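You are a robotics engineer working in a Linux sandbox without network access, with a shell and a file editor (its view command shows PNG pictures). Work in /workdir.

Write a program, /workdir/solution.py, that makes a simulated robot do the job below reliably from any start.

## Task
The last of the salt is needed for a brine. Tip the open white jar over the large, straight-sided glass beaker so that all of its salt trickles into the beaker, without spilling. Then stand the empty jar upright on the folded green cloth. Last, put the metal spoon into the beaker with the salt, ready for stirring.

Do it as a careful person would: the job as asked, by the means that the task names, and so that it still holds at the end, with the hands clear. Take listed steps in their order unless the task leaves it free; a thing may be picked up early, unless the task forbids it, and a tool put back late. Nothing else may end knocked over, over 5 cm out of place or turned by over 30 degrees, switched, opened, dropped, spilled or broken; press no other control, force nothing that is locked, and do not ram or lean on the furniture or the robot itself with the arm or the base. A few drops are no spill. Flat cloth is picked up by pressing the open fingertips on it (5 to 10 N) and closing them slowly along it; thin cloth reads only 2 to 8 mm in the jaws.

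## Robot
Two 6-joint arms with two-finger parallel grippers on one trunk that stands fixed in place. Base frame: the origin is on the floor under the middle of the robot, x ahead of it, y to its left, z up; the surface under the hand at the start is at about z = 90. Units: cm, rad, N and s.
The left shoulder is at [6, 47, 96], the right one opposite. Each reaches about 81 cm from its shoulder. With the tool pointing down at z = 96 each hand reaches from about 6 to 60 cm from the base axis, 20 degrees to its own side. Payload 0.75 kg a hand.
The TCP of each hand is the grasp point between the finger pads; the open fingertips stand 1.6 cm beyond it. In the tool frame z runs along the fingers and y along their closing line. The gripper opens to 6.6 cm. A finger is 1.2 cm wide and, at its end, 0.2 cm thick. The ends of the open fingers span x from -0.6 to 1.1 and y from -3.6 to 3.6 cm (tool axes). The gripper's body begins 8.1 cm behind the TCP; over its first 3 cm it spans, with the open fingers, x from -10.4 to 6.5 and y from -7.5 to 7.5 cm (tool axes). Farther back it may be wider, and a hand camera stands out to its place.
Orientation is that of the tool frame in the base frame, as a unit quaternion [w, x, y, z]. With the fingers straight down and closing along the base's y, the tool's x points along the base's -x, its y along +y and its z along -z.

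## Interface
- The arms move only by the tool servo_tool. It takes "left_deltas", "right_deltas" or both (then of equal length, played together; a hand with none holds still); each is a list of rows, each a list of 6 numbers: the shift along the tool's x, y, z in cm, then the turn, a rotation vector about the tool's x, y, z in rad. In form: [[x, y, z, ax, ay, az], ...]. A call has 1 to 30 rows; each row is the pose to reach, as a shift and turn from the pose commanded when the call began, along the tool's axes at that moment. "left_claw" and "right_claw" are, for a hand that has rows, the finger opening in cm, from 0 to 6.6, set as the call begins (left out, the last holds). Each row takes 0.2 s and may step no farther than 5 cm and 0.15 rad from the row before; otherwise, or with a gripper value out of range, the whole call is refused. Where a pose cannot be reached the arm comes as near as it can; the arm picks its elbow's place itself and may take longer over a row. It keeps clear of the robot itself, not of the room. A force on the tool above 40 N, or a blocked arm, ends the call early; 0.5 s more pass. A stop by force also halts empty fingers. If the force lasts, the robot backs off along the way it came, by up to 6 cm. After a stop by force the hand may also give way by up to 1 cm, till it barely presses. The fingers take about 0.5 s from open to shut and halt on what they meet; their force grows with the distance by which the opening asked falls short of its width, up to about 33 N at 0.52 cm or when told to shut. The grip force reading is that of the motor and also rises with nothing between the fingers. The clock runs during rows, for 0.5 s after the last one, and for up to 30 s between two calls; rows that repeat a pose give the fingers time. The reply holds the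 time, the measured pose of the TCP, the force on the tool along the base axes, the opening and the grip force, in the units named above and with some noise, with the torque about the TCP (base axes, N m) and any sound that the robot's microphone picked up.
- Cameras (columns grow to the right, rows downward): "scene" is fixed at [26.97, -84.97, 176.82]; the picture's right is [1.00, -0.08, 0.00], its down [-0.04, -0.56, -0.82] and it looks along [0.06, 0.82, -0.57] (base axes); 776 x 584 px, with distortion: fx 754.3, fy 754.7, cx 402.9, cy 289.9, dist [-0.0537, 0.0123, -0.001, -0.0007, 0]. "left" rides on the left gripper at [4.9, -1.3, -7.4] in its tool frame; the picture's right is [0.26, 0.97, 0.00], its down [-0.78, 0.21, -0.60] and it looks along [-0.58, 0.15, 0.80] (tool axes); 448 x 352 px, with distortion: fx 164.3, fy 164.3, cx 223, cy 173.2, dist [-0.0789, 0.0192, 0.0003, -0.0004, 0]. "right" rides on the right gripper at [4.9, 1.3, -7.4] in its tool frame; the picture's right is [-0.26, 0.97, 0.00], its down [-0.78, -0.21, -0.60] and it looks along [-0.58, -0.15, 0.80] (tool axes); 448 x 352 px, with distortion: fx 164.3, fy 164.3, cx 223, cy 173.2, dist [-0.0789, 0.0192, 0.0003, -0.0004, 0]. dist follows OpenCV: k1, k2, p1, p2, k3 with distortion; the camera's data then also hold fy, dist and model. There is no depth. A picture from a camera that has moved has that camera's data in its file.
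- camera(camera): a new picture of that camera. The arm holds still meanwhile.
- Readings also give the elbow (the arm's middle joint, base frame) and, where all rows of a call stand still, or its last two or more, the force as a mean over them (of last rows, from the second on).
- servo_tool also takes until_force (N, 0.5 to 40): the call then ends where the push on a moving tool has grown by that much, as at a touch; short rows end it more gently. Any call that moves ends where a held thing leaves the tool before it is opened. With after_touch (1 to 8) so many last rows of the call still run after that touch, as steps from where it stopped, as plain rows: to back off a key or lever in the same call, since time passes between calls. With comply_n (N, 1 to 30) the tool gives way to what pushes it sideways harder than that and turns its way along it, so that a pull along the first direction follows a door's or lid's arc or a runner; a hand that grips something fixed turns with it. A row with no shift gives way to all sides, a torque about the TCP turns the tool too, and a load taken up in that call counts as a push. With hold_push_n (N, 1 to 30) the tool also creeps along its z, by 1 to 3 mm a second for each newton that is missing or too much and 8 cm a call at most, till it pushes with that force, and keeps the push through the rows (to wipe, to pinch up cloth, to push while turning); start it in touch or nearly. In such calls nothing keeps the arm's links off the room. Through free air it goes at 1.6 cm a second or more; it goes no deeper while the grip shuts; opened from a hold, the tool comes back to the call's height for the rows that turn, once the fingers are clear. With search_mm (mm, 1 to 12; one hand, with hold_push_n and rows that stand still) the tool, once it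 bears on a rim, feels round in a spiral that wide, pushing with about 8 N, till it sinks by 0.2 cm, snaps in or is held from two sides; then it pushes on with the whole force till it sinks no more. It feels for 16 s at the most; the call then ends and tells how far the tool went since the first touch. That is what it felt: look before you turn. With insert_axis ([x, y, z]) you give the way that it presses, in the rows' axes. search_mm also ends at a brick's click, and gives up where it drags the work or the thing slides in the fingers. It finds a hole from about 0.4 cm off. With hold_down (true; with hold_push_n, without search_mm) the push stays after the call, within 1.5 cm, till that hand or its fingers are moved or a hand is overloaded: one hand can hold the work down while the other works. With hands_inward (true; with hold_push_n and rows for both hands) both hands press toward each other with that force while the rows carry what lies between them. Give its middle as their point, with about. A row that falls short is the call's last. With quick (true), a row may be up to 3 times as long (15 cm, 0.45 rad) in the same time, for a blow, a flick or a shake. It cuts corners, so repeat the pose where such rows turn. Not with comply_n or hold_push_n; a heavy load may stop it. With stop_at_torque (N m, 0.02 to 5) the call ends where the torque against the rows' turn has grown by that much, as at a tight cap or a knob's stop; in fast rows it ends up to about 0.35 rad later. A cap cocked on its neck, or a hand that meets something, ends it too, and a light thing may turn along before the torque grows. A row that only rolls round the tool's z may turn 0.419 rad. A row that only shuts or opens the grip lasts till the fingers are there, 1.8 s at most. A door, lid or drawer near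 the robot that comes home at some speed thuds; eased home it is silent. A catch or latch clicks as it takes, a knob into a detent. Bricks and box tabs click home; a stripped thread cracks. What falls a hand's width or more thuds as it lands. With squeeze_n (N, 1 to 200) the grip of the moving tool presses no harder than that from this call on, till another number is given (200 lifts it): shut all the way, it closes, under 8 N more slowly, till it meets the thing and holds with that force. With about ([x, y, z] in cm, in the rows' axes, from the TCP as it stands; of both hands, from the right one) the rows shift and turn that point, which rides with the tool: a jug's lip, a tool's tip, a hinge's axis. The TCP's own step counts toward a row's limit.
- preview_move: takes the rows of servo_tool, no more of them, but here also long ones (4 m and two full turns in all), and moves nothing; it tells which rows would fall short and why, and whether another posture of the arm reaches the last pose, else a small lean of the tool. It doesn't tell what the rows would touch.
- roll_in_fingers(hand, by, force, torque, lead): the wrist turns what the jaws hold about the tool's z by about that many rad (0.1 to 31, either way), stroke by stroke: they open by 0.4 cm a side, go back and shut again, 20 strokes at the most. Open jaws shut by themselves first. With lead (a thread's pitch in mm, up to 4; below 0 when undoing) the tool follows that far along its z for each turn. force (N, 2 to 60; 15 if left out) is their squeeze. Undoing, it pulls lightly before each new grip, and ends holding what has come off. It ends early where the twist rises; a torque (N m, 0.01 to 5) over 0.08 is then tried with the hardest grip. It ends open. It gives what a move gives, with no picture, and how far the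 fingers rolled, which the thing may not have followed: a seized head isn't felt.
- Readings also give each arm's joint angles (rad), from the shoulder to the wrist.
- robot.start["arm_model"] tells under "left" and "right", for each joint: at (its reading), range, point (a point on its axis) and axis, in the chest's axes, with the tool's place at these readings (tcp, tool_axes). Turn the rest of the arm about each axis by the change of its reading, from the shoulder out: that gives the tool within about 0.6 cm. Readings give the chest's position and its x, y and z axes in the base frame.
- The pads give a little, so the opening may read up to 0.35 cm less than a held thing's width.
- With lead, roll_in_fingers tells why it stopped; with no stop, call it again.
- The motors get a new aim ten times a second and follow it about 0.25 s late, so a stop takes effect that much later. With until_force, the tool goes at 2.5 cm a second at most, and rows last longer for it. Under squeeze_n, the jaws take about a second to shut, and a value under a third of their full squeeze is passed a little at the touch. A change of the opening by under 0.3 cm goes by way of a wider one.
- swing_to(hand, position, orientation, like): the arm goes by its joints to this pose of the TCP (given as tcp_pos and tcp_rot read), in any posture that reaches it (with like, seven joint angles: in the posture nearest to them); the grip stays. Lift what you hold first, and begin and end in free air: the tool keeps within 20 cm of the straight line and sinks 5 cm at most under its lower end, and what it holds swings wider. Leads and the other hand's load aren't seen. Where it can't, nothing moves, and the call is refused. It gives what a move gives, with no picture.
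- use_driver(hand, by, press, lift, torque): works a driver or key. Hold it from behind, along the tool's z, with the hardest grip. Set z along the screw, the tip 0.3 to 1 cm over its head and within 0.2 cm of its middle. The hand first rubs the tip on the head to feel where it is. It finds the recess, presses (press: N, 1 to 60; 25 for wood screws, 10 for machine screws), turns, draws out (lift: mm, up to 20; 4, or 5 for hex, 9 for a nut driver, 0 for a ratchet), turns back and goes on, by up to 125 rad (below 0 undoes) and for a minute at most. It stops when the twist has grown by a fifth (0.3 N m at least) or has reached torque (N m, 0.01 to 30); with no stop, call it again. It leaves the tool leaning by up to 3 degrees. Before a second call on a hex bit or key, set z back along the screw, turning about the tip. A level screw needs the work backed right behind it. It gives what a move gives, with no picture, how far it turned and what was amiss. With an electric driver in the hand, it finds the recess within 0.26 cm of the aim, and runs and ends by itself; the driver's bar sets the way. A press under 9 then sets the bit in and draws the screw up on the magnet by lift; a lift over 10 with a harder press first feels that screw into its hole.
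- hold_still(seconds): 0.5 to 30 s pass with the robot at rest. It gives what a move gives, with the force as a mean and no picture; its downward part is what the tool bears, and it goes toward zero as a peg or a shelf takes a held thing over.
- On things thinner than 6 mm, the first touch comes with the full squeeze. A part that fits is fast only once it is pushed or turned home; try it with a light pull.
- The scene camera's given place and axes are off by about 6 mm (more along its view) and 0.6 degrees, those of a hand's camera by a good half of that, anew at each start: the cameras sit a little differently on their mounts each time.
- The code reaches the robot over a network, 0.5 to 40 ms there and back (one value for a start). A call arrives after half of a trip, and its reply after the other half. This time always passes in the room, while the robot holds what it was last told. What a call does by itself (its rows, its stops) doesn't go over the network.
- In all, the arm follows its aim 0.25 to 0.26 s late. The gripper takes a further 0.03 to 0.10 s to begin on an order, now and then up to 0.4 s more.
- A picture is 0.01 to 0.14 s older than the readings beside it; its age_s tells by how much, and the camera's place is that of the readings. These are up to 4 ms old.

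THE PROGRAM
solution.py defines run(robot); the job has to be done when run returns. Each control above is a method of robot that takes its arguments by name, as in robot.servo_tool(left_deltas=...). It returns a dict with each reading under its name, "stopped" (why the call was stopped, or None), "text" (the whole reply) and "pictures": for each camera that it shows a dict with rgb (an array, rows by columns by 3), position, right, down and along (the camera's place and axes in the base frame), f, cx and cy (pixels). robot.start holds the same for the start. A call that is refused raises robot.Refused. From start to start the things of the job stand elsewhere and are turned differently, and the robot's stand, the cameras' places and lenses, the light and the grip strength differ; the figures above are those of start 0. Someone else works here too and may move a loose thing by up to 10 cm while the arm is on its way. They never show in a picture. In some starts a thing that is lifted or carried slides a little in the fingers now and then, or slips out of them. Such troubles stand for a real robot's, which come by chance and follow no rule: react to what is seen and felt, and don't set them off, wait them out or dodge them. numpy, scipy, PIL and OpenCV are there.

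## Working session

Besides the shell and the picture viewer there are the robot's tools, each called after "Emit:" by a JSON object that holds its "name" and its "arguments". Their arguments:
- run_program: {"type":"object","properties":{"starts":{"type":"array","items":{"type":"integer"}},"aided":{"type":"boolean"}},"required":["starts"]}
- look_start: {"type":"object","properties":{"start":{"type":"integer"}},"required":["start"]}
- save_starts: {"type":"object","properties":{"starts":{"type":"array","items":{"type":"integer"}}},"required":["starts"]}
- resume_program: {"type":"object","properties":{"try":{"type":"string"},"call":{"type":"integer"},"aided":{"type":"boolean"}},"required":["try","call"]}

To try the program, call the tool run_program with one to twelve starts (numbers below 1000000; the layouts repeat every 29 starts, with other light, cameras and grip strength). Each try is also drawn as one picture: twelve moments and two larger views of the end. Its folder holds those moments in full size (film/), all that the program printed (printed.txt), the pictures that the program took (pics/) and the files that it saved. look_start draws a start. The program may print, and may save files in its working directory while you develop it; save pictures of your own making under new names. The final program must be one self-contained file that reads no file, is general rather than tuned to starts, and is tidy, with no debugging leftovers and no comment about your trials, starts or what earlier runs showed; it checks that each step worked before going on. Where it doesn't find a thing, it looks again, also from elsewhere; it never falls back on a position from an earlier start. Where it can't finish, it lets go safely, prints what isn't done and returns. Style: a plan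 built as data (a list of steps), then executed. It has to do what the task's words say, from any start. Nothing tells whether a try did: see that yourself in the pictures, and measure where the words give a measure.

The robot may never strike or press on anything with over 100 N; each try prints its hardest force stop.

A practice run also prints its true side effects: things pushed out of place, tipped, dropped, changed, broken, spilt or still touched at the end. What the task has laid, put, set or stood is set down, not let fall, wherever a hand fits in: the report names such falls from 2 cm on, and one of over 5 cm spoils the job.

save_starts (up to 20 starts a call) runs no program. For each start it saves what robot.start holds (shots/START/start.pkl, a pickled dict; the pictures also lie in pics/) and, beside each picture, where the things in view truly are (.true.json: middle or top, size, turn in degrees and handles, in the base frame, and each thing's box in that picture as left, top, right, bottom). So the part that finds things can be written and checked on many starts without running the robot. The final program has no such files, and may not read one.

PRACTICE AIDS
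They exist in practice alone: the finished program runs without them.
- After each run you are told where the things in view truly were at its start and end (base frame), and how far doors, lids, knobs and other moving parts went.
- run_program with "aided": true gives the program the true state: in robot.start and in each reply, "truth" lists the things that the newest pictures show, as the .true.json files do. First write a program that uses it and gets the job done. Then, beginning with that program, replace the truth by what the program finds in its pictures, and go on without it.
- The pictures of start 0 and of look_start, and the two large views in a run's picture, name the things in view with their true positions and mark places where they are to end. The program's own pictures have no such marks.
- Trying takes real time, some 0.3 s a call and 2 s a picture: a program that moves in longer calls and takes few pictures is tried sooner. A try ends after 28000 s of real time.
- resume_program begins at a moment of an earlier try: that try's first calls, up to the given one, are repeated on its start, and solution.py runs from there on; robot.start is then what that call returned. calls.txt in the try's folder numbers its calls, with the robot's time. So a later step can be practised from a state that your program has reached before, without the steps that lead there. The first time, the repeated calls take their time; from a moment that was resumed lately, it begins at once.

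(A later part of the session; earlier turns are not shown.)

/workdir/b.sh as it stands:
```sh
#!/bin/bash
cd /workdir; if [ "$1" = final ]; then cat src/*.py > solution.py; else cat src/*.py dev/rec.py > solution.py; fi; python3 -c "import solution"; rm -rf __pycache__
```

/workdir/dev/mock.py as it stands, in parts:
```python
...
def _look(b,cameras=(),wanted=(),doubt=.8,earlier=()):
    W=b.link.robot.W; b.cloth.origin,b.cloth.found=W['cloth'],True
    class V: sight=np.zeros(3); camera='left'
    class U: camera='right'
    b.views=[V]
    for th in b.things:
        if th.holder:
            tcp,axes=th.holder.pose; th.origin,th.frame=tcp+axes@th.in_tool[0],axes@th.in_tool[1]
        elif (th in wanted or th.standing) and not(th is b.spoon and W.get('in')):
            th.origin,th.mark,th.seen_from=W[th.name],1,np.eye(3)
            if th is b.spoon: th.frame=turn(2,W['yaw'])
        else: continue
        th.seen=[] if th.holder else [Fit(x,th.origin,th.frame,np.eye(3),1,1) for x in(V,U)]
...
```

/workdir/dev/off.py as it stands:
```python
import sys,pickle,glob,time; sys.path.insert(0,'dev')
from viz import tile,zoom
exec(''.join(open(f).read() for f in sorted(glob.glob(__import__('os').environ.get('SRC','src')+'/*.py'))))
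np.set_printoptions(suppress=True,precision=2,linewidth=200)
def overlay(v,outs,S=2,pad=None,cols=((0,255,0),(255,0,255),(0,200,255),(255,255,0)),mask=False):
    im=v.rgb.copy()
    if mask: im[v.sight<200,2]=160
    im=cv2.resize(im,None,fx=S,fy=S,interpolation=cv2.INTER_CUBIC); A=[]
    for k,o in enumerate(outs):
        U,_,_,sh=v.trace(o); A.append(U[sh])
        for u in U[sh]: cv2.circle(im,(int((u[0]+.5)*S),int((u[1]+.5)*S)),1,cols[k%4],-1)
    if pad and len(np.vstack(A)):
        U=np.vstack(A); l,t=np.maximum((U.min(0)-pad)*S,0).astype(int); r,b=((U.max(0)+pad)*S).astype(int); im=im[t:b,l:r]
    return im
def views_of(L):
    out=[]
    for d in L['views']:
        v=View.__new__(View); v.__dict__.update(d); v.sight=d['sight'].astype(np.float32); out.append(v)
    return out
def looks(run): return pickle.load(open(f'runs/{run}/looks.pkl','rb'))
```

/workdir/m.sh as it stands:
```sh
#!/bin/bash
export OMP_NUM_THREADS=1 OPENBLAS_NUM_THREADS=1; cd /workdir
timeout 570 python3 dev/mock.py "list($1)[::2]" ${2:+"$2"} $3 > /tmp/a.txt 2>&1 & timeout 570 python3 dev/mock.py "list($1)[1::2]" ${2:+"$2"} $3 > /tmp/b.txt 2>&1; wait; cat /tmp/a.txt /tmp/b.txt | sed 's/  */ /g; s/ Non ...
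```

```bash
cd /workdir && cat src/1_geometry.py src/2_motion.py; cat dev/rec.py
```

```text
"""Pour the jar's salt into the glass beaker, stand the jar on the cloth, put the spoon in the beaker.

Things are found by fitting their outlines to the pictures. The same pictures calibrate the arms'
joints and the cameras, and every move is checked against a model of the arms and the bench.
Lengths are in cm and angles in rad, in the base frame unless said otherwise.
"""
import contextlib
import itertools
from collections import namedtuple
from functools import cached_property, partial

import cv2
import numpy as np
from scipy.ndimage import map_coordinates, maximum_filter
from scipy.spatial.transform import Rotation

UP = np.array([0.0, 0.0, 1.0])
DEG = np.pi / 180
BENCH = 90.0
WORK_AREA = ((22.0, 80.0), (-40.0, 60.0))

JAR_HEIGHT, JAR_RADIUS, NECK_RADIUS, MOUTH_RADIUS = 8.3, 4.0, 3.1, 2.8
BEAKER_HEIGHT, BEAKER_RADIUS, RIM_RADIUS = 11.1, 4.0, 4.2
LID_HEIGHT = 1.5
CLOTH_HEIGHT, CLOTH_HALF = 2.0, 8.0
SPOON_HALF, FLAT_HANDLE = 7.0, 0.3

OPEN = 6.6
FINGERTIP = np.array([0.35, 0.0, 1.64])
SHOULDER = {"left": np.array([6.0, 47.0, 96.0]), "right": np.array([6.0, -47.0, 96.0])}
JOINT_SIGN = {"left": np.array([-1.0, 1, 1, -1, 1, -1]), "right": np.ones(6)}
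UPPER_ARM, UPPER_LEAN, FOREARM, HAND = 30.585, 0.19595, 30.0, 19.97
TOOL_IN_WRIST = np.array([[0.0, 0, 1], [0, 1, 0], [-1, 0, 0]])


class Trouble(Exception):
    """A step did not work out; the message says what was seen or felt."""


class NoRoute(Trouble):
    """An arm can't get to a posture from where it is."""


# ---------------------------------------------------------------- geometry

def unit(v):
    v = np.asarray(v, float)
    return v / (length(v)[..., None] + 1e-12)


def length(v):
    return np.sqrt(dot(v, v))


def dot(a, b):
    return np.einsum("...i,...i->...", a, b)


def level(v):
    return np.asarray(v) * [1, 1, 0]


def heading(yaw):
    return np.stack([np.cos(yaw), np.sin(yaw), np.zeros(np.shape(yaw))], -1)


def bearing(v):
    return np.arctan2(v[..., 1], v[..., 0])


def at_height(xy, z):
    xy = np.asarray(xy, float)[..., :2]
    return np.concatenate([xy, np.full(xy.shape[:-1] + (1,), z)], -1)


def grid(*ranges):
    """Every combination of the given values, one in each row."""
    return np.stack(np.meshgrid(*ranges, indexing="ij"), -1).reshape(-1, len(ranges)).astype(float)


def turn(axis, angle):
    """Rotation matrices about the x (0), y (1) or z (2) axis."""
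    i, j = (axis + 1) % 3, (axis + 2) % 3
    m = np.zeros(np.shape(angle) + (3, 3))
    m[..., axis, axis] = 1
    m[..., i, i] = m[..., j, j] = np.cos(angle)
    m[..., j, i] = np.sin(angle)
    m[..., i, j] = -np.sin(angle)
    return m


def rotation(vector):
    return Rotation.from_rotvec(vector).as_matrix()


def rotation_vector(matrix):
    return Rotation.from_matrix(matrix).as_rotvec()


def transposed(m):
    return np.swapaxes(m, -1, -2)


def pointing(yaw, pitch, roll=0.0):
    """Tool axes for fingers that point along yaw, pitch below the level; unrolled, the camera is under."""
    return turn(2, yaw) @ turn(1, pitch) @ turn(0, roll) @ TOOL_IN_WRIST


# ---------------------------------------------------------------- the arm's shape

def links(side, q):
    """Elbow, wrist, TCP and tool axes at the six joint angles q."""
    waist = turn(2, q[..., 0])
    elbow = SHOULDER[side] + UPPER_ARM * (waist @ turn(1, q[..., 1] + UPPER_LEAN))[..., 2]
    forearm = waist @ turn(1, q[..., 1] + q[..., 2] - np.pi / 2)
    wrist = elbow + FOREARM * forearm[..., 0]
    axes = forearm @ turn(0, q[..., 3]) @ turn(1, q[..., 4]) @ turn(0, q[..., 5]) @ TOOL_IN_WRIST
    return elbow, wrist, wrist + HAND * axes[..., 2], axes


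def forward(side, q):
    return links(side, q)[2:]


def inverse(side, tcp, axes, bend):
    """Joint angles for a tool pose, the wrist bent down (+1) or up (-1); NaN where out of reach."""
    wrist = tcp - HAND * axes[..., 2] - SHOULDER[side]
    span = length(wrist)
    with np.errstate(invalid="ignore"):
        lift = np.arccos((UPPER_ARM ** 2 + span ** 2 - FOREARM ** 2) / (2 * UPPER_ARM * span))
        fold = np.arccos((span ** 2 - UPPER_ARM ** 2 - FOREARM ** 2) / (2 * UPPER_ARM * FOREARM))
    waist = bearing(wrist)
    shoulder = np.arccos(wrist[..., 2] / span) - lift - UPPER_LEAN
    elbow = fold + UPPER_LEAN
    m = transposed(turn(2, waist) @ turn(1, shoulder + elbow - np.pi / 2)) @ axes @ TOOL_IN_WRIST.T
    return np.stack([waist, shoulder, elbow,
                     np.arctan2(bend * m[..., 1, 0], -bend * m[..., 2, 0]),
                     bend * np.arccos(np.clip(m[..., 0, 0], -1, 1)),
                     np.arctan2(bend * m[..., 0, 1], bend * m[..., 0, 2])], -1)


def finger(points, width, sign):
    """Points of one finger in the tool frame, from their places relative to the jaw's half opening."""
    points = np.array(points, float)
    points[..., 1] = sign * (points[..., 1] + width / 2)
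    return points


BLADE_TIP = [(0.85, 0, 1.64), (-0.14, 0, 1.64), (0.85, 0.3, 1.64), (-0.14, 0.3, 1.64)]
BLADE_ROOT = [(2.1, 0.7, -5.6), (-2.8, 0.7, -5.6), (2.3, 3.3, -5.6), (-2.8, 3.3, -5.6)]
KNUCKLE = grid([-2.3, 3.1], [0.7, 3.9], [-4.4, -8.1])
GRIPPER_BALLS = np.vstack([
    grid([-1.5, 1.5], np.linspace(-5.8, 5.8, 5), [-10.1], [2.3]),
    grid([0], [0], [-14, -17, -20], [3.6]),
    [(-5, 0, -13, 1.8), (-8.2, 0, -11.3, 3.1), (5.2, 1.3, -8.6, 1.5), (5.2, -1.3, -8.6, 1.5)]])
UPPER_BALLS = np.array([(12, 3.5), (17, 3.5), (22, 3.5), (26, 3.5), (30, 4.0)])
FOREARM_BALLS = np.array([(0, 5.5), (4.5, 5.5), (9, 3.8), (13.5, 3), (18, 3.5), (22, 4.5), (26, 4.5)])


def hand_balls(width):
    """Balls (x, y, z, radius) in the tool frame that stand for the gripper."""
    blade = as_balls(np.linspace(BLADE_TIP, BLADE_ROOT, 8))
    one = np.vstack([blade, [(1.3, 2.2, -6.3, 1.9), (-1, 2.2, -6.6, 1.9)]])
    return np.vstack([finger(one, width, 1), finger(one, width, -1), GRIPPER_BALLS])


def as_balls(points, radius=0.0):
    points = np.reshape(points, (-1, 3))
    return np.c_[points, np.full(len(points), radius)]


def body_balls(side, q, tool_balls):
    """Middles and radii of the balls of a whole arm, for each row of joint angles."""
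    elbow, wrist, tcp, axes = links(side, q)
    beam = (turn(2, q[..., 0]) @ turn(1, q[..., 1]))[..., None, :, 2]
    upper = SHOULDER[side] + UPPER_BALLS[:, :1] * beam
    lower = elbow[..., None, :] + FOREARM_BALLS[:, :1] * unit(wrist - elbow)[..., None, :]
    tool = tcp[..., None, :] + tool_balls[:, :3] @ transposed(axes)
    radii = np.r_[UPPER_BALLS[:, 1], FOREARM_BALLS[:, 1], tool_balls[:, 3]]
    return np.concatenate([upper, lower, tool], -2), radii


# ---------------------------------------------------------------- moving an arm

JOINT_LOW = np.array([-2.9, -1.75, 0.4, -2.97, -1.77, -2.97])
JOINT_HIGH = np.array([2.9, 1.17, 2.9, 2.97, 2.13, 2.97])
STRAIGHT_WRIST = 0.13
# With a straighter elbow than this, the joints' friction reads as a force near the robot's limit.
STRAIGHT_ELBOW = 0.7
# How far each joint sags and how far friction holds it back: a fixed part, and a part for each cm of reach.
SAG = np.array([[0, -7, 7, 0, 2, 0], [0, 0.64, 0, 0, 0, 0]]) / 1000
FRICTION = np.array([[3, 7, 8, 4, 5, 3], [0, 0.27, 0, 0, 0, 0]]) / 1000
JOINT_LEVER = np.array([50, 50, 40, 15, 20, 8])
AMPLE_ROOM, LEAST_ROOM = 3.0, 0.6


def box(low, high):
    """An obstacle, given as the function that tells how far points are from it."""
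    middle, half = np.add(low, high) / 2, np.subtract(high, low) / 2

    def distance(points):
        out = np.array([np.abs(points[..., axis] - middle[axis]) - half[axis] for axis in range(3)])
        return np.sqrt((np.maximum(out, 0) ** 2).sum(0)) + np.minimum(out.max(0), 0)
    return distance


def tube(top, inner, outer):
    """An upright round obstacle that reaches down from the middle of its top."""
    def distance(points):
        off = np.hypot(points[..., 0] - top[0], points[..., 1] - top[1])
        aside, above = np.maximum(off - outer, inner - off), points[..., 2] - top[2]
        return np.hypot(np.maximum(aside, 0), np.maximum(above, 0)) + np.minimum(np.maximum(aside, above), 0)
    return distance


def rod(start, end, radius):
    def distance(points):
        share = np.clip(dot(points - start, end - start) / dot(end - start, end - start), 0, 1)
        return length(points - start - share[..., None] * (end - start)) - radius
    return distance


def ground(height):
    return lambda points: points[..., 2] - height


def crowding(room):
    """What it costs to pass obstacles with so little room."""
    return np.where(room < LEAST_ROOM, np.inf, 2 * np.clip(AMPLE_ROOM - room, 0, AMPLE_ROOM) ** 2)


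Way = namedtuple("Way", "cost number path")


class Arm:
    """One arm. Its poses are true ones: the joint readings plus the offsets that the pictures reveal."""

    def __init__(self, link, side):
        self.link, self.side = link, side
        self.offsets, self.trim = np.zeros(6), np.zeros(6)
        self.aim = None
        self.load = np.zeros((0, 4))

    @property
    def reading(self):
        return np.delete(self.link.reply[self.side + "_joint angles"], 2) * JOINT_SIGN[self.side]

    @property
    def q(self):
        return self.reading + self.offsets

    @property
    def pose(self):
        return forward(self.side, self.q)

    @property
    def width(self):
        return self.link.reply[self.side + "_width"]

    @property
    def balls(self):
        return np.vstack([hand_balls(self.width), self.load])

    def as_obstacles(self, q=None):
        elbow, wrist, tcp, axes = links(self.side, self.q if q is None else q)
        palm = tcp - 10.5 * axes[:, 2]
        return [rod(elbow, wrist, 6), rod(wrist, tcp, 6), rod(palm, palm - 3 * axes[:, 0], 10)]

    # ---- planning

    def allows(self, q):
        return np.all((q - self.offsets > JOINT_LOW) & (q - self.offsets < JOINT_HIGH), -1)

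    def room(self, q, obstacles, balls=None):
        """The least distance between the arm and the obstacles, for each row of joint angles."""
        balls = self.balls if balls is None else balls
        rows, least = q.reshape(-1, 6), []
        for part in np.array_split(rows, len(rows) // 500 + 1):
            middles, radii = body_balls(self.side, part, balls)
            least.append(np.min([(distance(middles) - radii).min(-1) for distance in obstacles], 0))
        return np.concatenate(least).reshape(q.shape[:-1])

    def ways(self, tcp, axes):
        """For candidate runs of poses: which ones the arm can follow, by what joint paths, at what cost."""
        q = np.concatenate([inverse(self.side, tcp, axes, bend) for bend in (1, -1)])
        bent = np.minimum(np.abs(q[..., 4]), np.sign(q[..., 4]) * (q[..., 4] - self.offsets[4])).min(1)
        smooth = np.all(np.abs(np.diff(q, axis=1)) < 1.2, (1, 2))
        able = np.flatnonzero(self.allows(q).all(1) & smooth & (bent > STRAIGHT_WRIST + 0.05))
        spare = np.minimum(q[able] - self.offsets - JOINT_LOW, JOINT_HIGH - q[able] + self.offsets)
        cost = 15 * np.maximum(0.4 - bent[able], 0) + 20 * np.maximum(0.3 - spare.min(1), 0).sum(-1)
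        elbow = q[able, :, 2].min(1)
        return able % len(tcp), q[able], cost + 20 * np.clip(1 - elbow, 0, 0.3) + 14 * (elbow < STRAIGHT_ELBOW)

    def rate(self, tcp, axes, cost, obstacles, balls=None):
        """The ways that pass the obstacles, the best one first."""
        index, q, strain = self.ways(tcp, axes)
        total = (cost[index] + strain + crowding(self.room(q, obstacles, balls).min(1))
                 + 0.02 * length((q[:, 0] - self.q) * JOINT_LEVER))
        return [Way(total[k], index[k], q[k]) for k in np.argsort(total)[:np.isfinite(total).sum()]]

    def best(self, *choices):
        return (self.rate(*choices) + [Way(np.inf, None, [])])[0]

    def joint_path(self, tcp, axes):
        """Joint angles for a run of poses, with the wrist bent as it is now."""
        path = inverse(self.side, tcp, axes, np.sign(self.q[4]))
        if not (np.all(np.abs(np.diff(path, axis=0)) < 1.3) and path[-1, 2] > JOINT_LOW[2] - 0.1):
            raise NoRoute(f"the {self.side} arm can't follow that path")
        return path

    def stops_near(self, q):
        """Postures above, behind and beside q for a route to pass through."""
        tcp, axes = forward(self.side, q)
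        up, back, swing = grid([0, 4, 9, 16, 24], [0, 6, 13, 22], [0, -0.2, 0.2]).T
        moved = tcp + up[:, None] * UP - back[:, None] * heading(q[0])
        stops = inverse(self.side, moved, axes, np.sign(q[4]))
        stops[:, 0] += swing
        return np.vstack([q, stops[1:][self.allows(stops[1:]) & (stops[1:, 2] > min(q[2], STRAIGHT_ELBOW) - 0.05)]])

    def route(self, goal, obstacles, margin, upright):
        """The shortest clear joint path, if one is found; upright is a tool direction that has to point up."""
        ends = np.array([self.q, goal])
        end_room = self.room(ends, obstacles)

        def clear(a, b, steps):
            q = np.linspace(a, b, steps, axis=-2)
            away = length((q[..., None, :] - ends) * JOINT_LEVER)
            need = np.minimum((end_room - 0.2 + 0.009 * margin ** 2 * away).min(-1), margin)
            good = self.room(q, obstacles) > need
            if upright is not None:
                good &= (forward(self.side, q)[1] @ upright)[..., 2] > np.cos(35 * DEG)
            return good.all(-1)

        if clear(ends[0], ends[1], 60):
            return ends[1:]
        first, last = (stops[clear(stops[0], stops, 12)] for stops in map(self.stops_near, ends))
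        routes = np.array([(ends[0], a, b, goal) for a in first for b in last]).reshape(-1, 4, 6)
        routes = routes[np.argsort(length(np.diff(routes, axis=1) * JOINT_LEVER).sum(1))]
        for batch in np.array_split(routes, len(routes) // 40 + 1):
            for route in batch[clear(batch[:, 1], batch[:, 2], 9)]:
                if clear(route[1], route[2], 60):
                    return route[1:]
        return None

    # ---- moving

    def strides(self, path, pace, turn_pace):
        """How many rows each step of a joint path needs."""
        tcp, axes = forward(self.side, path)
        turned = length(rotation_vector(transposed(axes[:-1]) @ axes[1:]))
        return np.max([length(np.diff(tcp, axis=0)) / pace, turned / turn_pace,
                       np.abs(np.diff(path, axis=0)).max(1) / (1.5 * turn_pace)], 0) + 1e-9

    def softness(self, q):
        _, wrist, tcp, _ = links(self.side, q)
        reach = dot((wrist + tcp) / 2 - SHOULDER[self.side], heading(q[..., 0]))[..., None]
        return self.trim + SAG[0] + reach * SAG[1], FRICTION[0] + reach * FRICTION[1]

    def follow(self, path, pace=3.0, turn_pace=0.11, press=False):
        """Go along a joint path, the aim led ahead by what sag and friction take away; to press, the lead stays."""
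        corners = np.vstack([self.q, path])
        fine = resample(corners, np.arange(len(corners)), np.linspace(0, len(corners) - 1, 20 * len(corners)))
        clock = np.r_[0, np.cumsum(self.strides(fine, pace, turn_pace) * np.where(fine[1:, 2] < STRAIGHT_ELBOW, 2, 1))]
        rows = np.arange(int(clock[-1]) + 3)
        speed = np.minimum(np.minimum(rows, rows[::-1]) + 1, 3)
        path = resample(fine, clock, np.r_[0, np.cumsum(speed)] / speed.sum() * clock[-1])
        lead = itertools.accumulate(np.diff(path, axis=0), initial=np.zeros(6),
                                    func=lambda led, step: np.clip(led + 900 * step, -1, 1))
        sag, friction = self.softness(path)
        rest = path - self.offsets - sag
        aims = rest + friction * list(lead)
        self.play(np.vstack([aims[1:], aims[-1], aims[-1] if press else rest[-1]]))

    def travel(self, goals, obstacles, upright=None):
        """Go to the first of these postures that has a route, a roomy one if it can be; returns its number."""
        for margin, (number, goal) in itertools.product((AMPLE_ROOM, AMPLE_ROOM / 2), enumerate(goals)):
            route = self.route(goal, obstacles, margin, upright)
            if route is not None:
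                self.trim = np.zeros(6)
                self.follow(route, pace=margin * (0.75 if len(self.load) else 1.05))
                return number
        raise NoRoute(f"the {self.side} arm has no clear way there")

    def begin(self, tcp, axes, cost, near, on_the_way, upright=None, balls=None):
        """Travel to the start of the best run of poses that passes the near obstacles; returns its number."""
        ways = self.rate(tcp, axes, cost, near, balls)[:5]
        return ways[self.travel([way.path[0] for way in ways], on_the_way, upright)].number

    def glide(self, tcp, axes=None, pace=1.0, press=False):
        """Move the tool along a straight line."""
        here, now = self.pose
        share = np.linspace(0, 1, 9)[:, None]
        change = np.zeros(3) if axes is None else rotation_vector(now.T @ axes)
        path = self.joint_path(here + share * (tcp - here), now @ rotation(share * change))
        self.follow(path[1:], pace, 0.07, press)
        return path[-1]

    def touch_down(self, tcp, axes, lag=0.2):
        """Lower the tool to about this pose, at last in small steps, until it stays lag short of its aim."""
        self.settle(self.glide(tcp + 1.4 * UP, axes), 0.2)
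        self.glide(tcp + 0.4 * UP, axes, 0.5, press=True)
        for depth in np.arange(-0.2, 1.7, 0.2):
            height = self.pose[0][2]
            self.glide(tcp - depth * UP, axes, 0.5, press=True)
            if height - self.pose[0][2] < 0.08 and self.pose[0][2] > tcp[2] - depth + lag:
                return
        raise Trouble(f"the {self.side} hand feels nothing under it")

    def settle(self, goal, tolerance):
        """Take out what the soft joints have left of a move through free air."""
        for _ in range(3):
            if length(forward(self.side, goal)[0] - self.pose[0]) < tolerance:
                return
            self.trim = np.clip(self.trim + 0.6 * (self.q - goal), -0.015, 0.015)
            self.follow(goal)

    def play(self, aims):
        """Send joint aims as rows of tool poses. Rows can't pass a straight wrist, so a swing does that."""
        if self.aim is None:
            self.swing(self.reading - self.softness(self.q)[0])
        for bend, run in itertools.groupby(aims, wrist_bend):
            if bend:
                run = np.array(list(run))
                if bend != wrist_bend(self.aim):
                    self.swing(run[0])
                run = np.vstack([self.aim, run])
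                parts = np.ceil(self.strides(run, 4.5, 0.14)).astype(int)
                rows = np.vstack([np.linspace(a, b, n + 1)[1:] for a, b, n in zip(run, run[1:], parts)])
                for chunk in np.array_split(rows, (len(rows) + 29) // 30):
                    self.send(chunk)

    def send(self, aims):
        (origin, frame), (tcp, axes) = forward(self.side, self.aim), forward(self.side, aims)
        rows = np.c_[(tcp - origin) @ frame, rotation_vector(frame.T @ axes)]
        self.arrive(aims[-1], self.link.call("servo_tool", **{self.side + "_deltas": rows.tolist()}))

    def swing(self, aim):
        tcp, axes = forward(self.side, aim)
        self.arrive(aim, self.link.call("swing_to", hand=self.side, position=tcp.tolist(),
                                        orientation=np.roll(Rotation.from_matrix(axes).as_quat(), 1).tolist(),
                                        like=np.insert(aim * JOINT_SIGN[self.side], 2, 0).tolist()))

    def arrive(self, aim, reply):
        self.aim = aim
        if reply["stopped"] or "out of reach" in reply["text"] or np.abs(self.reading - aim).max() > 0.25:
            self.aim = None
            raise Trouble(f"the {self.side} arm did not get there: {reply['stopped'] or 'it fell short'}")

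    def set_jaws(self, width):
        reply = self.link.call("servo_tool", **{self.side + "_deltas": [[0.0] * 6] * 4, self.side + "_claw": width})
        if reply["stopped"]:
            self.aim = None


def wrist_bend(q):
    return np.sign(q[4]) * (abs(q[4]) > STRAIGHT_WRIST)


def resample(path, clock, times):
    return np.stack([np.interp(times, clock, column) for column in path.T], 1)


class Link:
    """The line to the robot; it keeps the newest readings."""

    def __init__(self, robot):
        self.robot, self.reply = robot, robot.start

    def call(self, control, **arguments):
        try:
            self.reply = getattr(self.robot, control)(**arguments)
        except self.robot.Refused as refusal:
            raise Trouble(f"{control} was refused: {refusal}") from refusal
        return self.reply

    def picture(self, camera):
        return self.robot.camera(camera=camera)["pictures"][camera]


# ---- recorder (development only)
import pickle,time,traceback
np.set_printoptions(suppress=True,precision=2,linewidth=220)
_N={'jar':'salt jar','beaker':'large beaker','spoon':'sample spoon','balance':'analytical balance'}; _T={}; _F=[None]; _K=[0]
def pr(*a): print(*a,file=_F[0],flush=True)
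def _wrap(cls,name,before=None,after=None):
    f=getattr(cls,name)
    def g(self,*a,**k):
        if before: before(self,*a,**k)
        t=time.process_time(); r=f(self,*a,**k)
        if after: after(self,r,time.process_time()-t,*a,**k)
        return r
    g.__name__=name; setattr(cls,name,g)
def _look(b,r,t,*a,**k):
    o=f' look #{_K[0]} {"".join(v.camera[0] for v in b.views)} {t:.1f}s'
    for th in b.things[1:]:
        if th.origin is None: continue
        T=_T.get(_N[th.name]); mid=th.origin+th.frame[:,2]*{'jar':-4.15,'beaker':-5.5,'spoon':.7}[th.name]
        o+=f' | {th.name[0].upper()}{th.mark or ""} {(mid-T["centre"] if T else mid).round(1)} '+' '.join(f'{s.view.camera[0]}{s.quality:.2f}' for s in th.seen)
        if th.holder: o+=f' held {th.in_tool[0] if th.name=="jar" else (FINGERTIP-th.in_tool[0])@th.in_tool[1]} {th.in_tool[1][:,2 if th.name=="jar" else 0]} w{th.holder.width}'
    T=_T.get('folded cleaning cloth'); pr(o,'| C',b.cloth.found and (b.cloth.origin-(T['centre'] if T else 0))[:2].round(1),'L',b.lid.found and b.lid.origin[:2].round())
_wrap(Bench,'look',None,_look)
_wrap(Arm,'follow',None,lambda a,r,t,p,*x,**k:pr('  ',a.side[0],a.link.reply['time_s'],a.pose[0].round(1),'err',a.pose[0]-forward(a.side,np.reshape(p,(-1,6))[-1])[0],'q',a.q))
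_wrap(Arm,'set_jaws',None,lambda a,r,t,w:pr('   jaws',w,a.width,a.link.reply[a.side+'_finger_force']))
_wrap(Trouble,'__init__',lambda s,*a:pr('!!',*a))
for _n,_f in list(vars(Job).items()):
    if callable(_f) and _n not in('__init__','jar_before_hand','inspect','look_until','other','dips','carry_out','best_dip','best_pour','fixtures','neck_grips','set_downs','cloth_side','nearest_free_arm','free_places','grip_costs'): _wrap(Job,_n,lambda s,*a,_n=_n,**k:pr('>',_n,*[getattr(x,'name',getattr(x,'side','')) for x in a]))
PLAN=[Step(p.goal,[getattr(Job,a.__name__) for a in p.actions],getattr(Job,p.check.__name__),p.tries) for p in PLAN]
def _log(name,fmt):
    f=globals()[name]
    def g(*a): r=f(*a); pr('  ',name,fmt(a),None if r is None else round(float(r),2)); return r
    globals()[name]=g
_log('speckle',lambda a:a[0].camera); _log('leaning_handle',lambda a:'h')
_wrap(Job,'best_pour',None,lambda j,r,t,a,i:pr('   style',a.side,round(r[0],1),r[1]))
_wrap(Thing,'newly_proven_by',None,lambda th,r,t,f:f and pr('     rival',th.name,f[0].origin.round(1),r,round(weight(f),2),' '.join(f'{x.view.camera[0]}{x.quality:.2f}/{x.share:.1f}' for x in f)))
class _Rec:
    def __init__(s,robot): s.r=robot; s.start=robot.start; s.Refused=robot.Refused; s.log=[('start',{},robot.start)]; s.note(robot.start)
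    def note(s,r): _T.update({t['name']:t for t in r.get('truth') or []})
    def __getattr__(s,n):
        def f(**k):
            _K[0]=len(s.log)
            try: r=getattr(s.r,n)(**k)
            except s.Refused as e: s.log.append((n,k,str(e))); raise
            s.log.append((n,k,r)); s.note(r); return r
        return f
_run=run
def run(robot):
    _F[0]=open('out.txt','w'); R=_Rec(robot)
    try: _run(R)
    finally: pr('cpu',time.process_time()); pickle.dump(R.log,open('log.pkl','wb'))
```

```bash
cd /workdir && sed -i "s/b.cloth.origin,b.cloth.found=W\['cloth'\],True/b.cloth.origin,b.cloth.seen=W['cloth'],True/" dev/mock.py && time ./m.sh 'range(29)' '[None,1]'
```

```text
13 1 beaker->[39. -5.] t146 cpu36 lJ P1:30/0.0 rS -1.2/0/-0 dipinf ['the right arm has no clear way there.'] Not done
real	3m13.648s
user	5m49.479s
sys	0m2.293s
```

```bash
cd /workdir && cat src/3_vision.py src/4_calibration.py
```

```text
# ---------------------------------------------------------------- pictures

def sample(image, pixels, outside=0.0):
    return map_coordinates(image, pixels.reshape(-1, 2).T[::-1], order=1, cval=outside).reshape(pixels.shape[:-1])


def blurred(image, sigma):
    return cv2.GaussianBlur(image, (0, 0), float(sigma))


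def across(directions):
    return unit(directions[..., ::-1] * [-1, 1])


def line_filters(angle):
    """Two kernels, for a step and for a thin line, whose normal has this angle."""
    y, x = np.mgrid[-5:6, -5:6]
    off, along = (x * np.cos(angle) + y * np.sin(angle)) / 0.8, (y * np.cos(angle) - x * np.sin(angle)) / 2
    bell = np.exp(-(off ** 2 + along ** 2) / 2)
    kernels = off * bell, (off ** 2 - np.average(off ** 2, weights=bell)) * bell
    return [kernel / np.abs(kernel).sum() for kernel in kernels]


DIRECTIONS = 16
LINE_FILTERS = [line_filters(k * np.pi / DIRECTIONS) for k in range(DIRECTIONS)]


class View:
    """One picture, the camera that took it, and how far each pixel sees before something known is in the way."""

    def __init__(self, camera, picture):
        self.camera, self.rgb = camera, picture["rgb"]
        self.focal, self.distortion = picture["f"], np.array(picture["dist"], float)
        self.lens = np.array([[picture["f"], 0, picture["cx"]], [0, picture["fy"], picture["cy"]], [0, 0, 1.0]])
        self.position = np.array(picture["position"], float)
        self.axes = rotation(rotation_vector(np.stack([picture[k] for k in ("right", "down", "along")], 1)))
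        self.sight = np.full(self.rgb.shape[:2], 300, np.float32)
        self.softened = {}

    @cached_property
    def colours(self):
        return blurred(self.rgb.astype(np.float32), 0.6) + 10

    @cached_property
    def grey(self):
        return np.log(self.colours.mean(2))

    def tint(self, channel):
        tint = np.log(self.colours[..., channel] / np.delete(self.colours, channel, 2).max(2))
        return tint - np.median(tint)

    @cached_property
    def red(self):
        return self.tint(0)

    @cached_property
    def lines(self):
        """How plainly each pixel lies on a sharp line, however faint, of each direction. Soft shading doesn't count."""
        detail = np.log(self.rgb.mean(2, dtype=np.float32) + 10)
        detail -= blurred(detail, 2)
        energy = np.array([sum(cv2.filter2D(detail, -1, kernel) ** 2 for kernel in pair) for pair in LINE_FILTERS])
        mean = energy.mean(0)
        plain = 1 - 1 / (1 + (energy / (2 * mean + np.median(mean) + 1e-7)) ** 3)
        return 1.25 * (plain - plain.mean(0))

    def on_lines(self, pixels, normals, sigma):
        """How plainly these pixels lie within about sigma of lines with these normals (up to 1)."""
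        sigma = 0.4 * 1.5 ** max(round(np.log(sigma / 0.4) / np.log(1.5)), 0)
        if sigma not in self.softened:
            self.softened[sigma] = np.array([blurred(layer, sigma) for layer in self.lines])
        direction = np.rint(bearing(normals) * DIRECTIONS / np.pi).astype(int) % DIRECTIONS
        at = np.clip(np.rint(pixels), 0, np.subtract(self.sight.shape[::-1], 1)).astype(int)
        return self.softened[sigma][direction, at[..., 1], at[..., 0]]

    def pixels(self, local):
        """Pixels of points that are given in the camera's own frame."""
        k1, k2, p1, p2, k3 = self.distortion
        depth = np.maximum(local[..., 2], 1e-3)
        x, y = local[..., 0] / depth, local[..., 1] / depth
        r2 = np.minimum(x * x + y * y, 9)
        gain = 1 + r2 * (k1 + r2 * (k2 + r2 * k3)) + 2 * np.clip(p1 * y + p2 * x, -0.1, 0.1)
        return np.stack([x * gain + p2 * r2, y * gain + p1 * r2], -1) * self.lens.diagonal()[:2] + self.lens[:2, 2]

    def project(self, points):
        return self.pixels((points - self.position) @ self.axes)

    def sees(self, points):
        return sample(self.sight, self.project(points)) > length(points - self.position)

    def trace(self, outline):
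        """Pixels, normals, pixels per cm and visibility of an outline's points."""
        pixels, far = self.project(outline.points), length(outline.points - self.position)
        normals = across(self.project(outline.points + 0.01 * outline.tangents) - pixels)
        return pixels, normals, self.focal / far, outline.shown & (sample(self.sight, pixels) > far)

    def hide_behind(self, corners, far=None):
        """Note that a convex body with these corners is in the way."""
        pairs = np.array(list(itertools.combinations(corners, 2)))
        local = (np.linspace(pairs[:, 0], pairs[:, 1], 12).reshape(-1, 3) - self.position) @ self.axes
        local = local[local[:, 2] > 0.38 * length(local)]
        if not len(local):
            return
        hull = cv2.convexHull(self.pixels(local).astype(np.int32))
        mask = cv2.fillConvexPoly(np.zeros(self.sight.shape, np.uint8), hull, 1)
        mask = cv2.dilate(mask, np.ones((7, 7))) > 0
        far = length(corners.mean(0) - self.position) if far is None else far
        self.sight[mask] = np.minimum(self.sight[mask], far)

    def hide_behind_balls(self, middles, radii):
        depth, far = (middles - self.position) @ self.axes[:, 2], length(middles - self.position)
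        layer, pixels = self.sight.copy(), self.project(middles)
        for k in np.argsort(-far):
            if depth[k] > max(0.45 * far[k], 8):
                cv2.circle(layer, pixels[k].astype(int), int(self.focal * (radii[k] + 0.6) / depth[k]), far[k], -1)
        self.sight = np.minimum(self.sight, layer)

    def hide_colours(self):
        """Leave out what is red or green: glass and steel aren't."""
        self.sight[cv2.dilate(np.maximum(self.red, self.tint(1)), np.ones((5, 5))) > 0.25] = 0

    def straight_lines(self):
        """Each straight edge as the normal of its plane, its middle ray (camera frame) and its angle's spread."""
        lens, size = self.lens.copy(), self.rgb.shape[1::-1]
        if self.camera != "scene":
            lens[:2] *= [1.3, 1.3, 1.45]
            size = tuple(int(1.45 * n) for n in size)
        maps = cv2.initUndistortRectifyMap(self.lens, self.distortion, None, lens, size, cv2.CV_32FC1)
        flat = cv2.remap(self.rgb.mean(2, dtype=np.float32), *maps, cv2.INTER_CUBIC, borderMode=cv2.BORDER_REPLICATE)
        flat = np.clip(128 + 2 * (flat - blurred(flat, 12)), 0, 255).astype(np.uint8)
        free = cv2.erode(cv2.remap(self.sight, *maps, cv2.INTER_NEAREST), np.ones((7, 7)))
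        found = cv2.createLineSegmentDetector().detect(flat)[0]
        ends = np.zeros((0, 2, 2)) if found is None else found.reshape(-1, 2, 2).astype(float)
        ends = ends[(length(ends[:, 0] - ends[:, 1]) > 18) & (sample(free, ends.mean(1)) > 25)]
        rays = unit(np.dstack([(ends - lens[:2, 2]) / lens.diagonal()[:2], np.ones(ends.shape[:2])]))
        return (unit(np.cross(rays[:, 0], rays[:, 1])), unit(rays.sum(1)),
                np.hypot(0.006, 0.4 / length(ends[:, 0] - ends[:, 1])))


# ---------------------------------------------------------------- the outlines of things

Outline = namedtuple("Outline", "points tangents kinds shown")
EDGE, FAINT, BRIGHT, RED, BLANK = range(5)


def round_outline(top, frame, eye, rims, sides):
    """Outline of a turned body, seen from eye. Its circles are given as (radius, depth under the top)."""
    top, axis = top[..., None, :], frame[..., None, :, 2]
    height = dot(eye - top, axis)
    aside = eye - top - height[..., None] * axis
    far, front = length(aside) + 1e-9, unit(aside)
    flank = np.cross(axis, front)
    parts = []

    def outward(angle):
        return np.cos(angle)[..., None] * front + np.sin(angle)[..., None] * flank

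    for (radius, depth), whole, count, kind, shown in rims(height / np.hypot(height, far)):
        extent = np.full(far.shape, np.pi) if whole else np.arccos(np.minimum(radius / far, 1))
        angle = extent * np.linspace(-1, 1, 2 * count + 1)[1::2]
        parts.append((top - depth * axis + radius * outward(angle), outward(angle + np.pi / 2), kind,
                      shown & (extent > 0.6)))
    for (start, end, count, kind), sign in itertools.product(sides, (1, -1)):
        radius, depth = np.linspace(start, end, count).T
        slope = (end[0] - start[0]) / (end[1] - start[1])
        cosine = (start[0] - slope * (height + start[1])) / far
        out = outward(sign * np.arccos(np.clip(cosine, -1, 1)))
        points = top - depth[:, None] * axis + radius[:, None] * out
        parts.append((points, np.broadcast_to(slope * out - axis, points.shape), kind, np.abs(cosine) < 0.8))
    return Outline(np.concatenate([p[0] for p in parts], -2), np.concatenate([p[1] for p in parts], -2),
                   np.concatenate([np.full(p[0].shape[-2], p[2]) for p in parts]),
                   np.concatenate([np.broadcast_to(p[3], p[0].shape[:-1]) for p in parts], -1))


def jar_outline(top, frame, eye):
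    def rims(elevation):
        return [((3.24, 1.54), False, 26, RED, True),
                ((2.96, 0.04), True, 28, BRIGHT, elevation > 0.2),
                ((NECK_RADIUS - 0.03, 0.0), False, 18, EDGE, elevation < 0.02),
                ((JAR_RADIUS - 0.07, 7.85), False, 12, EDGE, True)]
    return round_outline(top, frame, eye, rims, [((NECK_RADIUS, 0.3), (NECK_RADIUS, 1.1), 3, EDGE),
                                                 ((JAR_RADIUS, 3.4), (JAR_RADIUS, 7.4), 9, EDGE)])


def beaker_outline(top, frame, eye):
    def rims(elevation):
        return [((RIM_RADIUS, 0.1), True, 36, FAINT, elevation > 0.15),
                ((RIM_RADIUS, 0.1), False, 12, FAINT, elevation <= 0.15),
                ((BEAKER_RADIUS - 0.1, BEAKER_HEIGHT - 0.1), False, 12, FAINT, True)]
    return round_outline(top, frame, eye, rims, [((BEAKER_RADIUS, 2), (BEAKER_RADIUS, 10.4), 14, FAINT)])


def wire(line, spacing, kind=EDGE):
    """Evenly spaced points along a polyline, with their tangents and kind."""
    line = np.array(line, float)
    run = np.r_[0, np.cumsum(length(np.diff(line, axis=0)))]
    marks = np.arange(spacing / 2, run[-1], spacing)
    return (resample(line, run, marks), unit(resample(line, run, marks + 0.2) - resample(line, run, marks - 0.2)),
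            np.full(len(marks), kind))


def wire_outline(wires, origin, frame):
    points, tangents, kinds = (np.concatenate(part) for part in zip(*wires))
    return Outline(origin[..., None, :] + points @ transposed(frame), tangents @ transposed(frame),
                   kinds, np.ones(len(kinds), bool))


# The lying spoon's edge as (along it, half width, height). Past its ends there should be no edge.
SPOON_HANDLE = np.array([(-7, 0, 0.25), (-6.75, 0.37, 0.25), (-5.5, 0.4, 0.22), (-3, 0.33, 0.48), (0, 0.23, 1.15),
                         (1.3, 0.19, 1.35), (2.1, 0.22, 1.35)])
SPOON_BOWL = np.array([(2.3, 0.37, 1.35), (2.8, 0.87, 1.25), (3.6, 1.3, 1.15), (4.6, 1.47, 1.05), (5.6, 1.28, 1),
                       (6.4, 0.9, 1), (6.85, 0.47, 1), (7, 0, 1)])
SPOON_WIRES = [wire(np.multiply(line, [1, sign, 1]), spacing, kind) for sign in (1, -1) for line, spacing, kind in [
    (SPOON_HANDLE, 0.6, EDGE), (SPOON_BOWL, 0.35, EDGE),
    ([(-8.5, 0.3, 0), (-11.5, 0.3, 0)], 0.75, BLANK), ([(8.5, 0.3, 0.6), (11.5, 0.3, 0.6)], 0.75, BLANK)]]


def spoon_outline(origin, frame, _):
    return wire_outline(SPOON_WIRES, origin, frame)


# The balance, from the middle of its foot: the boxes that hold it, and its plainest edges.
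BALANCE_BOXES = np.array([[(-6.1, -10.2, 0), (18.3, 10.2, 37.5)], [(-18.3, -10.2, 0), (-14, 10.2, 6)],
                          [(-14, -10.2, 0), (-10, 10.2, 7.4)], [(-10, -10.2, 0), (-6, 10.2, 9)],
                          [(-9, -9, 23), (0, -3, 38.5)]])
BALANCE_WIRES = [wire(line, 2.5) for line in [
    [(-5.9, -10, 37), (-5.9, 10, 37), (17.6, 10, 37), (17.6, -10, 37), (-5.9, -10, 37)],
    [(-5.5, 10.1, 8.6), (-17.3, 10.1, 4.3), (-17.3, -10.1, 4.3), (-5.5, -10.1, 8.6), (-5.5, 10.1, 8.6)],
    [(-5.2, 9.5, 10), (-5.2, 9.5, 35)]]]
BALANCE_LEFT_WIRES = [wire([(-5, 10, 0), (17, 10, 0)], 2.5), wire([(16.9, 9.7, 7), (16.9, 9.7, 35)], 2.5)]


def balance_outline(origin, frame, eye):
    from_left = eye[1] > np.median(origin[..., 1]) + 15
    return wire_outline(BALANCE_WIRES + (BALANCE_LEFT_WIRES if from_left else []), origin, frame)


# ---------------------------------------------------------------- fitting

def solve(misfit, start, prior, spread, tolerances):
    """Robust least squares with a prior. misfit maps rows of parameters to rows of errors."""
    x, nudge = np.array(start, float), 1e-3 * spread
    for tolerance in tolerances:
        errors = misfit(x + np.vstack([0 * nudge, np.diag(nudge)]))
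        slopes = (errors[1:] - errors[0]) / nudge[:, None]
        weighted = slopes / (1 + (errors[0] / tolerance) ** 2) ** 2
        information = weighted @ slopes.T + np.diag(spread ** -2.0)
        x = x - np.linalg.solve(information, weighted @ errors[0] + (x - prior) / spread ** 2)
    return x, np.linalg.inv(information)


def likeness(view, outline, slack):
    """For each pose of an outline: how well the picture bears it out (up to 1), and what share of it is in sight."""
    pixels, normals, scale, shown = view.trace(outline)
    sigma = np.clip(slack * np.median(scale[..., 0]), 0.3, 8)
    marks = view.on_lines(pixels, normals, sigma)
    ring = outline.kinds == RED
    if ring.any():
        red, at = blurred(np.clip(view.red / 0.25, 0, 1.3), sigma), pixels[..., ring, :]
        off = normals[..., ring, :] * (0.6 * scale[..., ring, None] + 1.5 * sigma + 1)
        marks[..., ring] = 1.5 * (sample(red, at) - np.maximum(sample(red, at + off), sample(red, at - off))) - 0.3
    blank = outline.kinds == BLANK
    marks[..., blank] = -2.5 * np.maximum(marks[..., blank] - 0.1, 0)
    count = np.sum(outline.shown & ~blank, -1) + 1e-9
    return (marks * shown).sum(-1) / count, (shown & ~blank).sum(-1) / count


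def edge_offsets(view, outline, reach):
    """How far along its normal each point of an outline lies from its edge in the picture, and how surely."""
    pixels, normals, scale, shown = view.trace(outline)
    offsets = np.arange(-reach, reach + 0.1, 0.5)

    def profile(image, shift):
        return sample(image, pixels[:, None] + (offsets + shift)[..., None] * normals[:, None], np.nan)

    def step(shift):
        return np.abs(profile(view.grey, shift + 1) - profile(view.grey, shift - 1))

    def ridge(image, wide):
        return (sum(profile(image, k * wide / 3) for k in (-1, 0, 1)) / 3
                - (profile(image, wide) + profile(image, -wide)) / 2)

    wide = 0.25 * scale[:, None]
    strength = np.nan_to_num(np.choose(outline.kinds[:, None], [
        step(0) / 0.08, (step(-1) + step(0) + step(1)) / 0.15,
        ridge(view.grey, wide + 1) / 0.07, ridge(view.red, wide + 2) / 0.1, 0]))
    before, at, after = strength[:, :-2], strength[:, 1:-1], strength[:, 2:]
    peaks = np.maximum(at, 0) * (at >= before) * (at > after)
    best = np.arange(len(at)), (np.sqrt(peaks) * np.exp(-0.4 * (offsets[1:-1] / reach) ** 2)).argmax(1)
    between = (before - after)[best] / np.minimum((before - 2 * at + after)[best], -1e-6) / 4
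    return (pixels + (offsets[1:-1][best[1]] + np.clip(between, -0.25, 0.25))[:, None] * normals, normals,
            np.clip(peaks[best] - 0.15, 0, 1) * shown)


Fit = namedtuple("Fit", "view origin frame covariance quality share")


def fit(view, shape, origin, frame, spread):
    """Draw a shape onto the edges near it; spread tells how far it may shift and turn on each axis."""
    def posed(x):
        return origin + x[..., :3], rotation(x[..., 3:]) @ frame

    x, scale = np.zeros(6), view.focal / length(origin - view.position)
    for reach in (0.35, 0.2, 0.12):
        reach = np.ceil(1.5 + reach * scale)
        targets, normals, sure = edge_offsets(view, shape(*posed(x), view.position), reach)

        def misfit(rows):
            return dot(view.project(shape(*posed(rows), view.position).points) - targets, normals) * np.sqrt(sure)
        x, covariance = solve(misfit, x, 0, spread, [reach, reach / 2, reach / 3])
    support, share = likeness(view, shape(*posed(x), view.position), 0.03)
    return Fit(view, *posed(x), covariance[:3, :3], support / max(share, 1e-6), share)


def fit_near(view, shape, origin, frame, doubt, spread):
    """Fit a shape that may be as much as doubt away from where it is thought to be."""
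    steps = np.linspace(-doubt, doubt, 9)
    shifts = grid(steps, steps, steps[::4]) @ view.axes.T
    support, share = likeness(view, shape(origin + shifts, frame, view.position), doubt / 8)
    return fit(view, shape, origin + shifts[(support - 0.2 * share - 0.02 * length(shifts)).argmax()], frame, spread)


# ---------------------------------------------------------------- calibration

FINGER_EDGES = np.array([[(1.69, 2.11, -2.67), (0.87, 0.4, 1.33)], [(0.7, 0, 1.64), (0.0, 0, 1.64)],
                         [(-0.14, 0, 1.64), (-2.63, 0.69, -5.17)]])
OFFSET_SPREAD = np.array([3, 1.3, 1.7, 5, 3.5, 5]) * DEG
CAMERA_SLOT = {"left": slice(0, 6), "right": slice(6, 12), "scene": slice(12, 18)}


def camera_mount(view, arm):
    """Place and axes of a hand's camera in its tool frame, refined by where it sees the fingers."""
    tcp, axes = forward(arm.side, arm.reading)
    place, frame = (view.position - tcp) @ axes, axes.T @ view.axes
    along = np.linspace(FINGER_EDGES[:, 0], FINGER_EDGES[:, 1], 21)
    points, ahead = (np.vstack([finger(along[1 + sign * k::2][:10].reshape(-1, 3), arm.width, sign)
                                for sign in (1, -1)]) for k in (0, 1))

    def project(x, points):
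        return view.pixels((points - place - x[..., None, :3]) @ rotation(x[..., 3:]) @ frame)

    def rise(pixels, normals, gap):
        inside, outside = (sample(view.grey, pixels + sign * gap * normals, 9) for sign in (-1, 1))
        return (outside - inside) * (inside < np.log(95)) * (outside < 9)

    x = np.zeros(6)
    shifts = grid(*[np.arange(-1.2, 1.3, 0.12)] * 3, [0], [0], [0])
    normals = across(project(x, ahead) - project(x, points))
    x = shifts[np.clip(rise(project(shifts, points), normals, 2.5), -0.4, 0.4).sum(1).argmax()]
    for reach in (5, 3, 2):
        pixels = project(x, points)
        normals = across(project(x, ahead) - pixels)
        offsets = np.arange(-reach, reach + 0.1, 0.25)[:, None]
        edge = rise(pixels[:, None] + offsets * normals[:, None], normals[:, None], 1)
        targets, clear = pixels + (offsets[edge.argmax(1)] + 0.3) * normals, edge.max(1) > 0.2
        x, _ = solve(lambda rows: 2 * clear * dot(project(rows, points) - targets, normals),
                     x, 0, np.repeat([0.3, 0.004], 3), [3 * reach, 2 * reach, reach])
    return place + x[:3], rotation(x[3:]) @ frame


class Calibration:
    """Adjusts the joint offsets, the scene camera and the places of things to all that has been seen.

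    The edges of the room run along the base axes, which shows how a camera is turned; things of
    known height that are seen from several sides show where it is.
    """

    def __init__(self, arms, views):
        self.arms = arms
        self.mounts = {side: camera_mount(views[side], arm) for side, arm in arms.items()}
        self.mounts["scene"] = views["scene"].position, views["scene"].axes
        self.values = np.zeros(18)
        self.spread = np.r_[OFFSET_SPREAD, OFFSET_SPREAD, [0.7] * 3, [0.6 * DEG] * 3]
        self.shots, self.lines, self.sightings = [], {}, {}

    def camera_pose(self, camera, reading, values):
        (place, frame), own = self.mounts[camera], values[..., CAMERA_SLOT[camera]]
        if camera == "scene":
            return place + own[..., :3], rotation(own[..., 3:]) @ frame
        tcp, axes = forward(camera, reading + own)
        return tcp + axes @ place, axes @ frame

    def register(self, view):
        """Give the view the number of its camera's posture, and its place by what is known so far."""
        reading = self.arms[view.camera].reading if view.camera in self.arms else np.zeros(6)
        same = [camera == view.camera and np.abs(reading - then).max() < 0.0015 for camera, then in self.shots]
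        view.shot = (same + [True]).index(True)
        if not any(same):
            self.shots.append((view.camera, reading))
        self.place(view)

    def place(self, view):
        view.position, view.axes = self.camera_pose(*self.shots[view.shot], self.values)

    def add_lines(self, view):
        if view.shot not in self.lines:
            self.lines[view.shot] = view.straight_lines()

    def new_mark(self, origin):
        """A place on the bench to be adjusted; returns where among the values its x and y begin."""
        self.values, self.spread = np.r_[self.values, origin[:2]], np.r_[self.spread, 5, 5]
        return len(self.values) - 2

    def add_sighting(self, mark, height, vagueness, seen):
        view = seen.view
        local = (seen.origin - view.position) @ view.axes
        covariance = 3 * view.axes.T @ seen.covariance @ view.axes + 1e-4 * np.outer(local, local)
        covariance += vagueness ** 2 * np.eye(3)
        self.sightings[view.shot, mark] = height, local, np.linalg.cholesky(np.linalg.inv(covariance))

    def misfit(self, rows):
        poses = [self.camera_pose(camera, reading, rows) for camera, reading in self.shots]
        errors = []
        for shot, (normals, rays, spread) in self.lines.items():
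            to_base = transposed(poses[shot][1])
            skew = np.abs(normals @ to_base) / np.sqrt(np.maximum(1 - (rays @ to_base) ** 2, 0.01))
            errors.append(skew.min(-1) / spread)
        for (shot, mark), (height, local, weights) in self.sightings.items():
            position, axes = poses[shot]
            expected = np.einsum("ri,rij->rj", at_height(rows[:, mark:mark + 2], height) - position, axes)
            errors.append((expected - local) @ weights)
        return np.hstack(errors)

    def adjust(self, views, rough=False):
        lines = sum(len(spread) for *_, spread in self.lines.values())
        tolerances = [np.r_[np.full(lines, t), np.full(3 * len(self.sightings), 2 * t)]
                      for t in ((12, 9, 7, 5, 4, 3, 2.5, 2, 2, 1.5, 1.5, 1.5) if rough else (3, 2, 1.5, 1.5))]
        prior = np.r_[np.zeros(18), self.values[18:]]
        self.values, _ = solve(self.misfit, self.values, prior, self.spread, tolerances)
        for side, arm in self.arms.items():
            arm.offsets = self.values[CAMERA_SLOT[side]].copy()
        for view in views:
            self.place(view)
```

```bash
cd /workdir && ./b.sh
```

```text
(no output)
```

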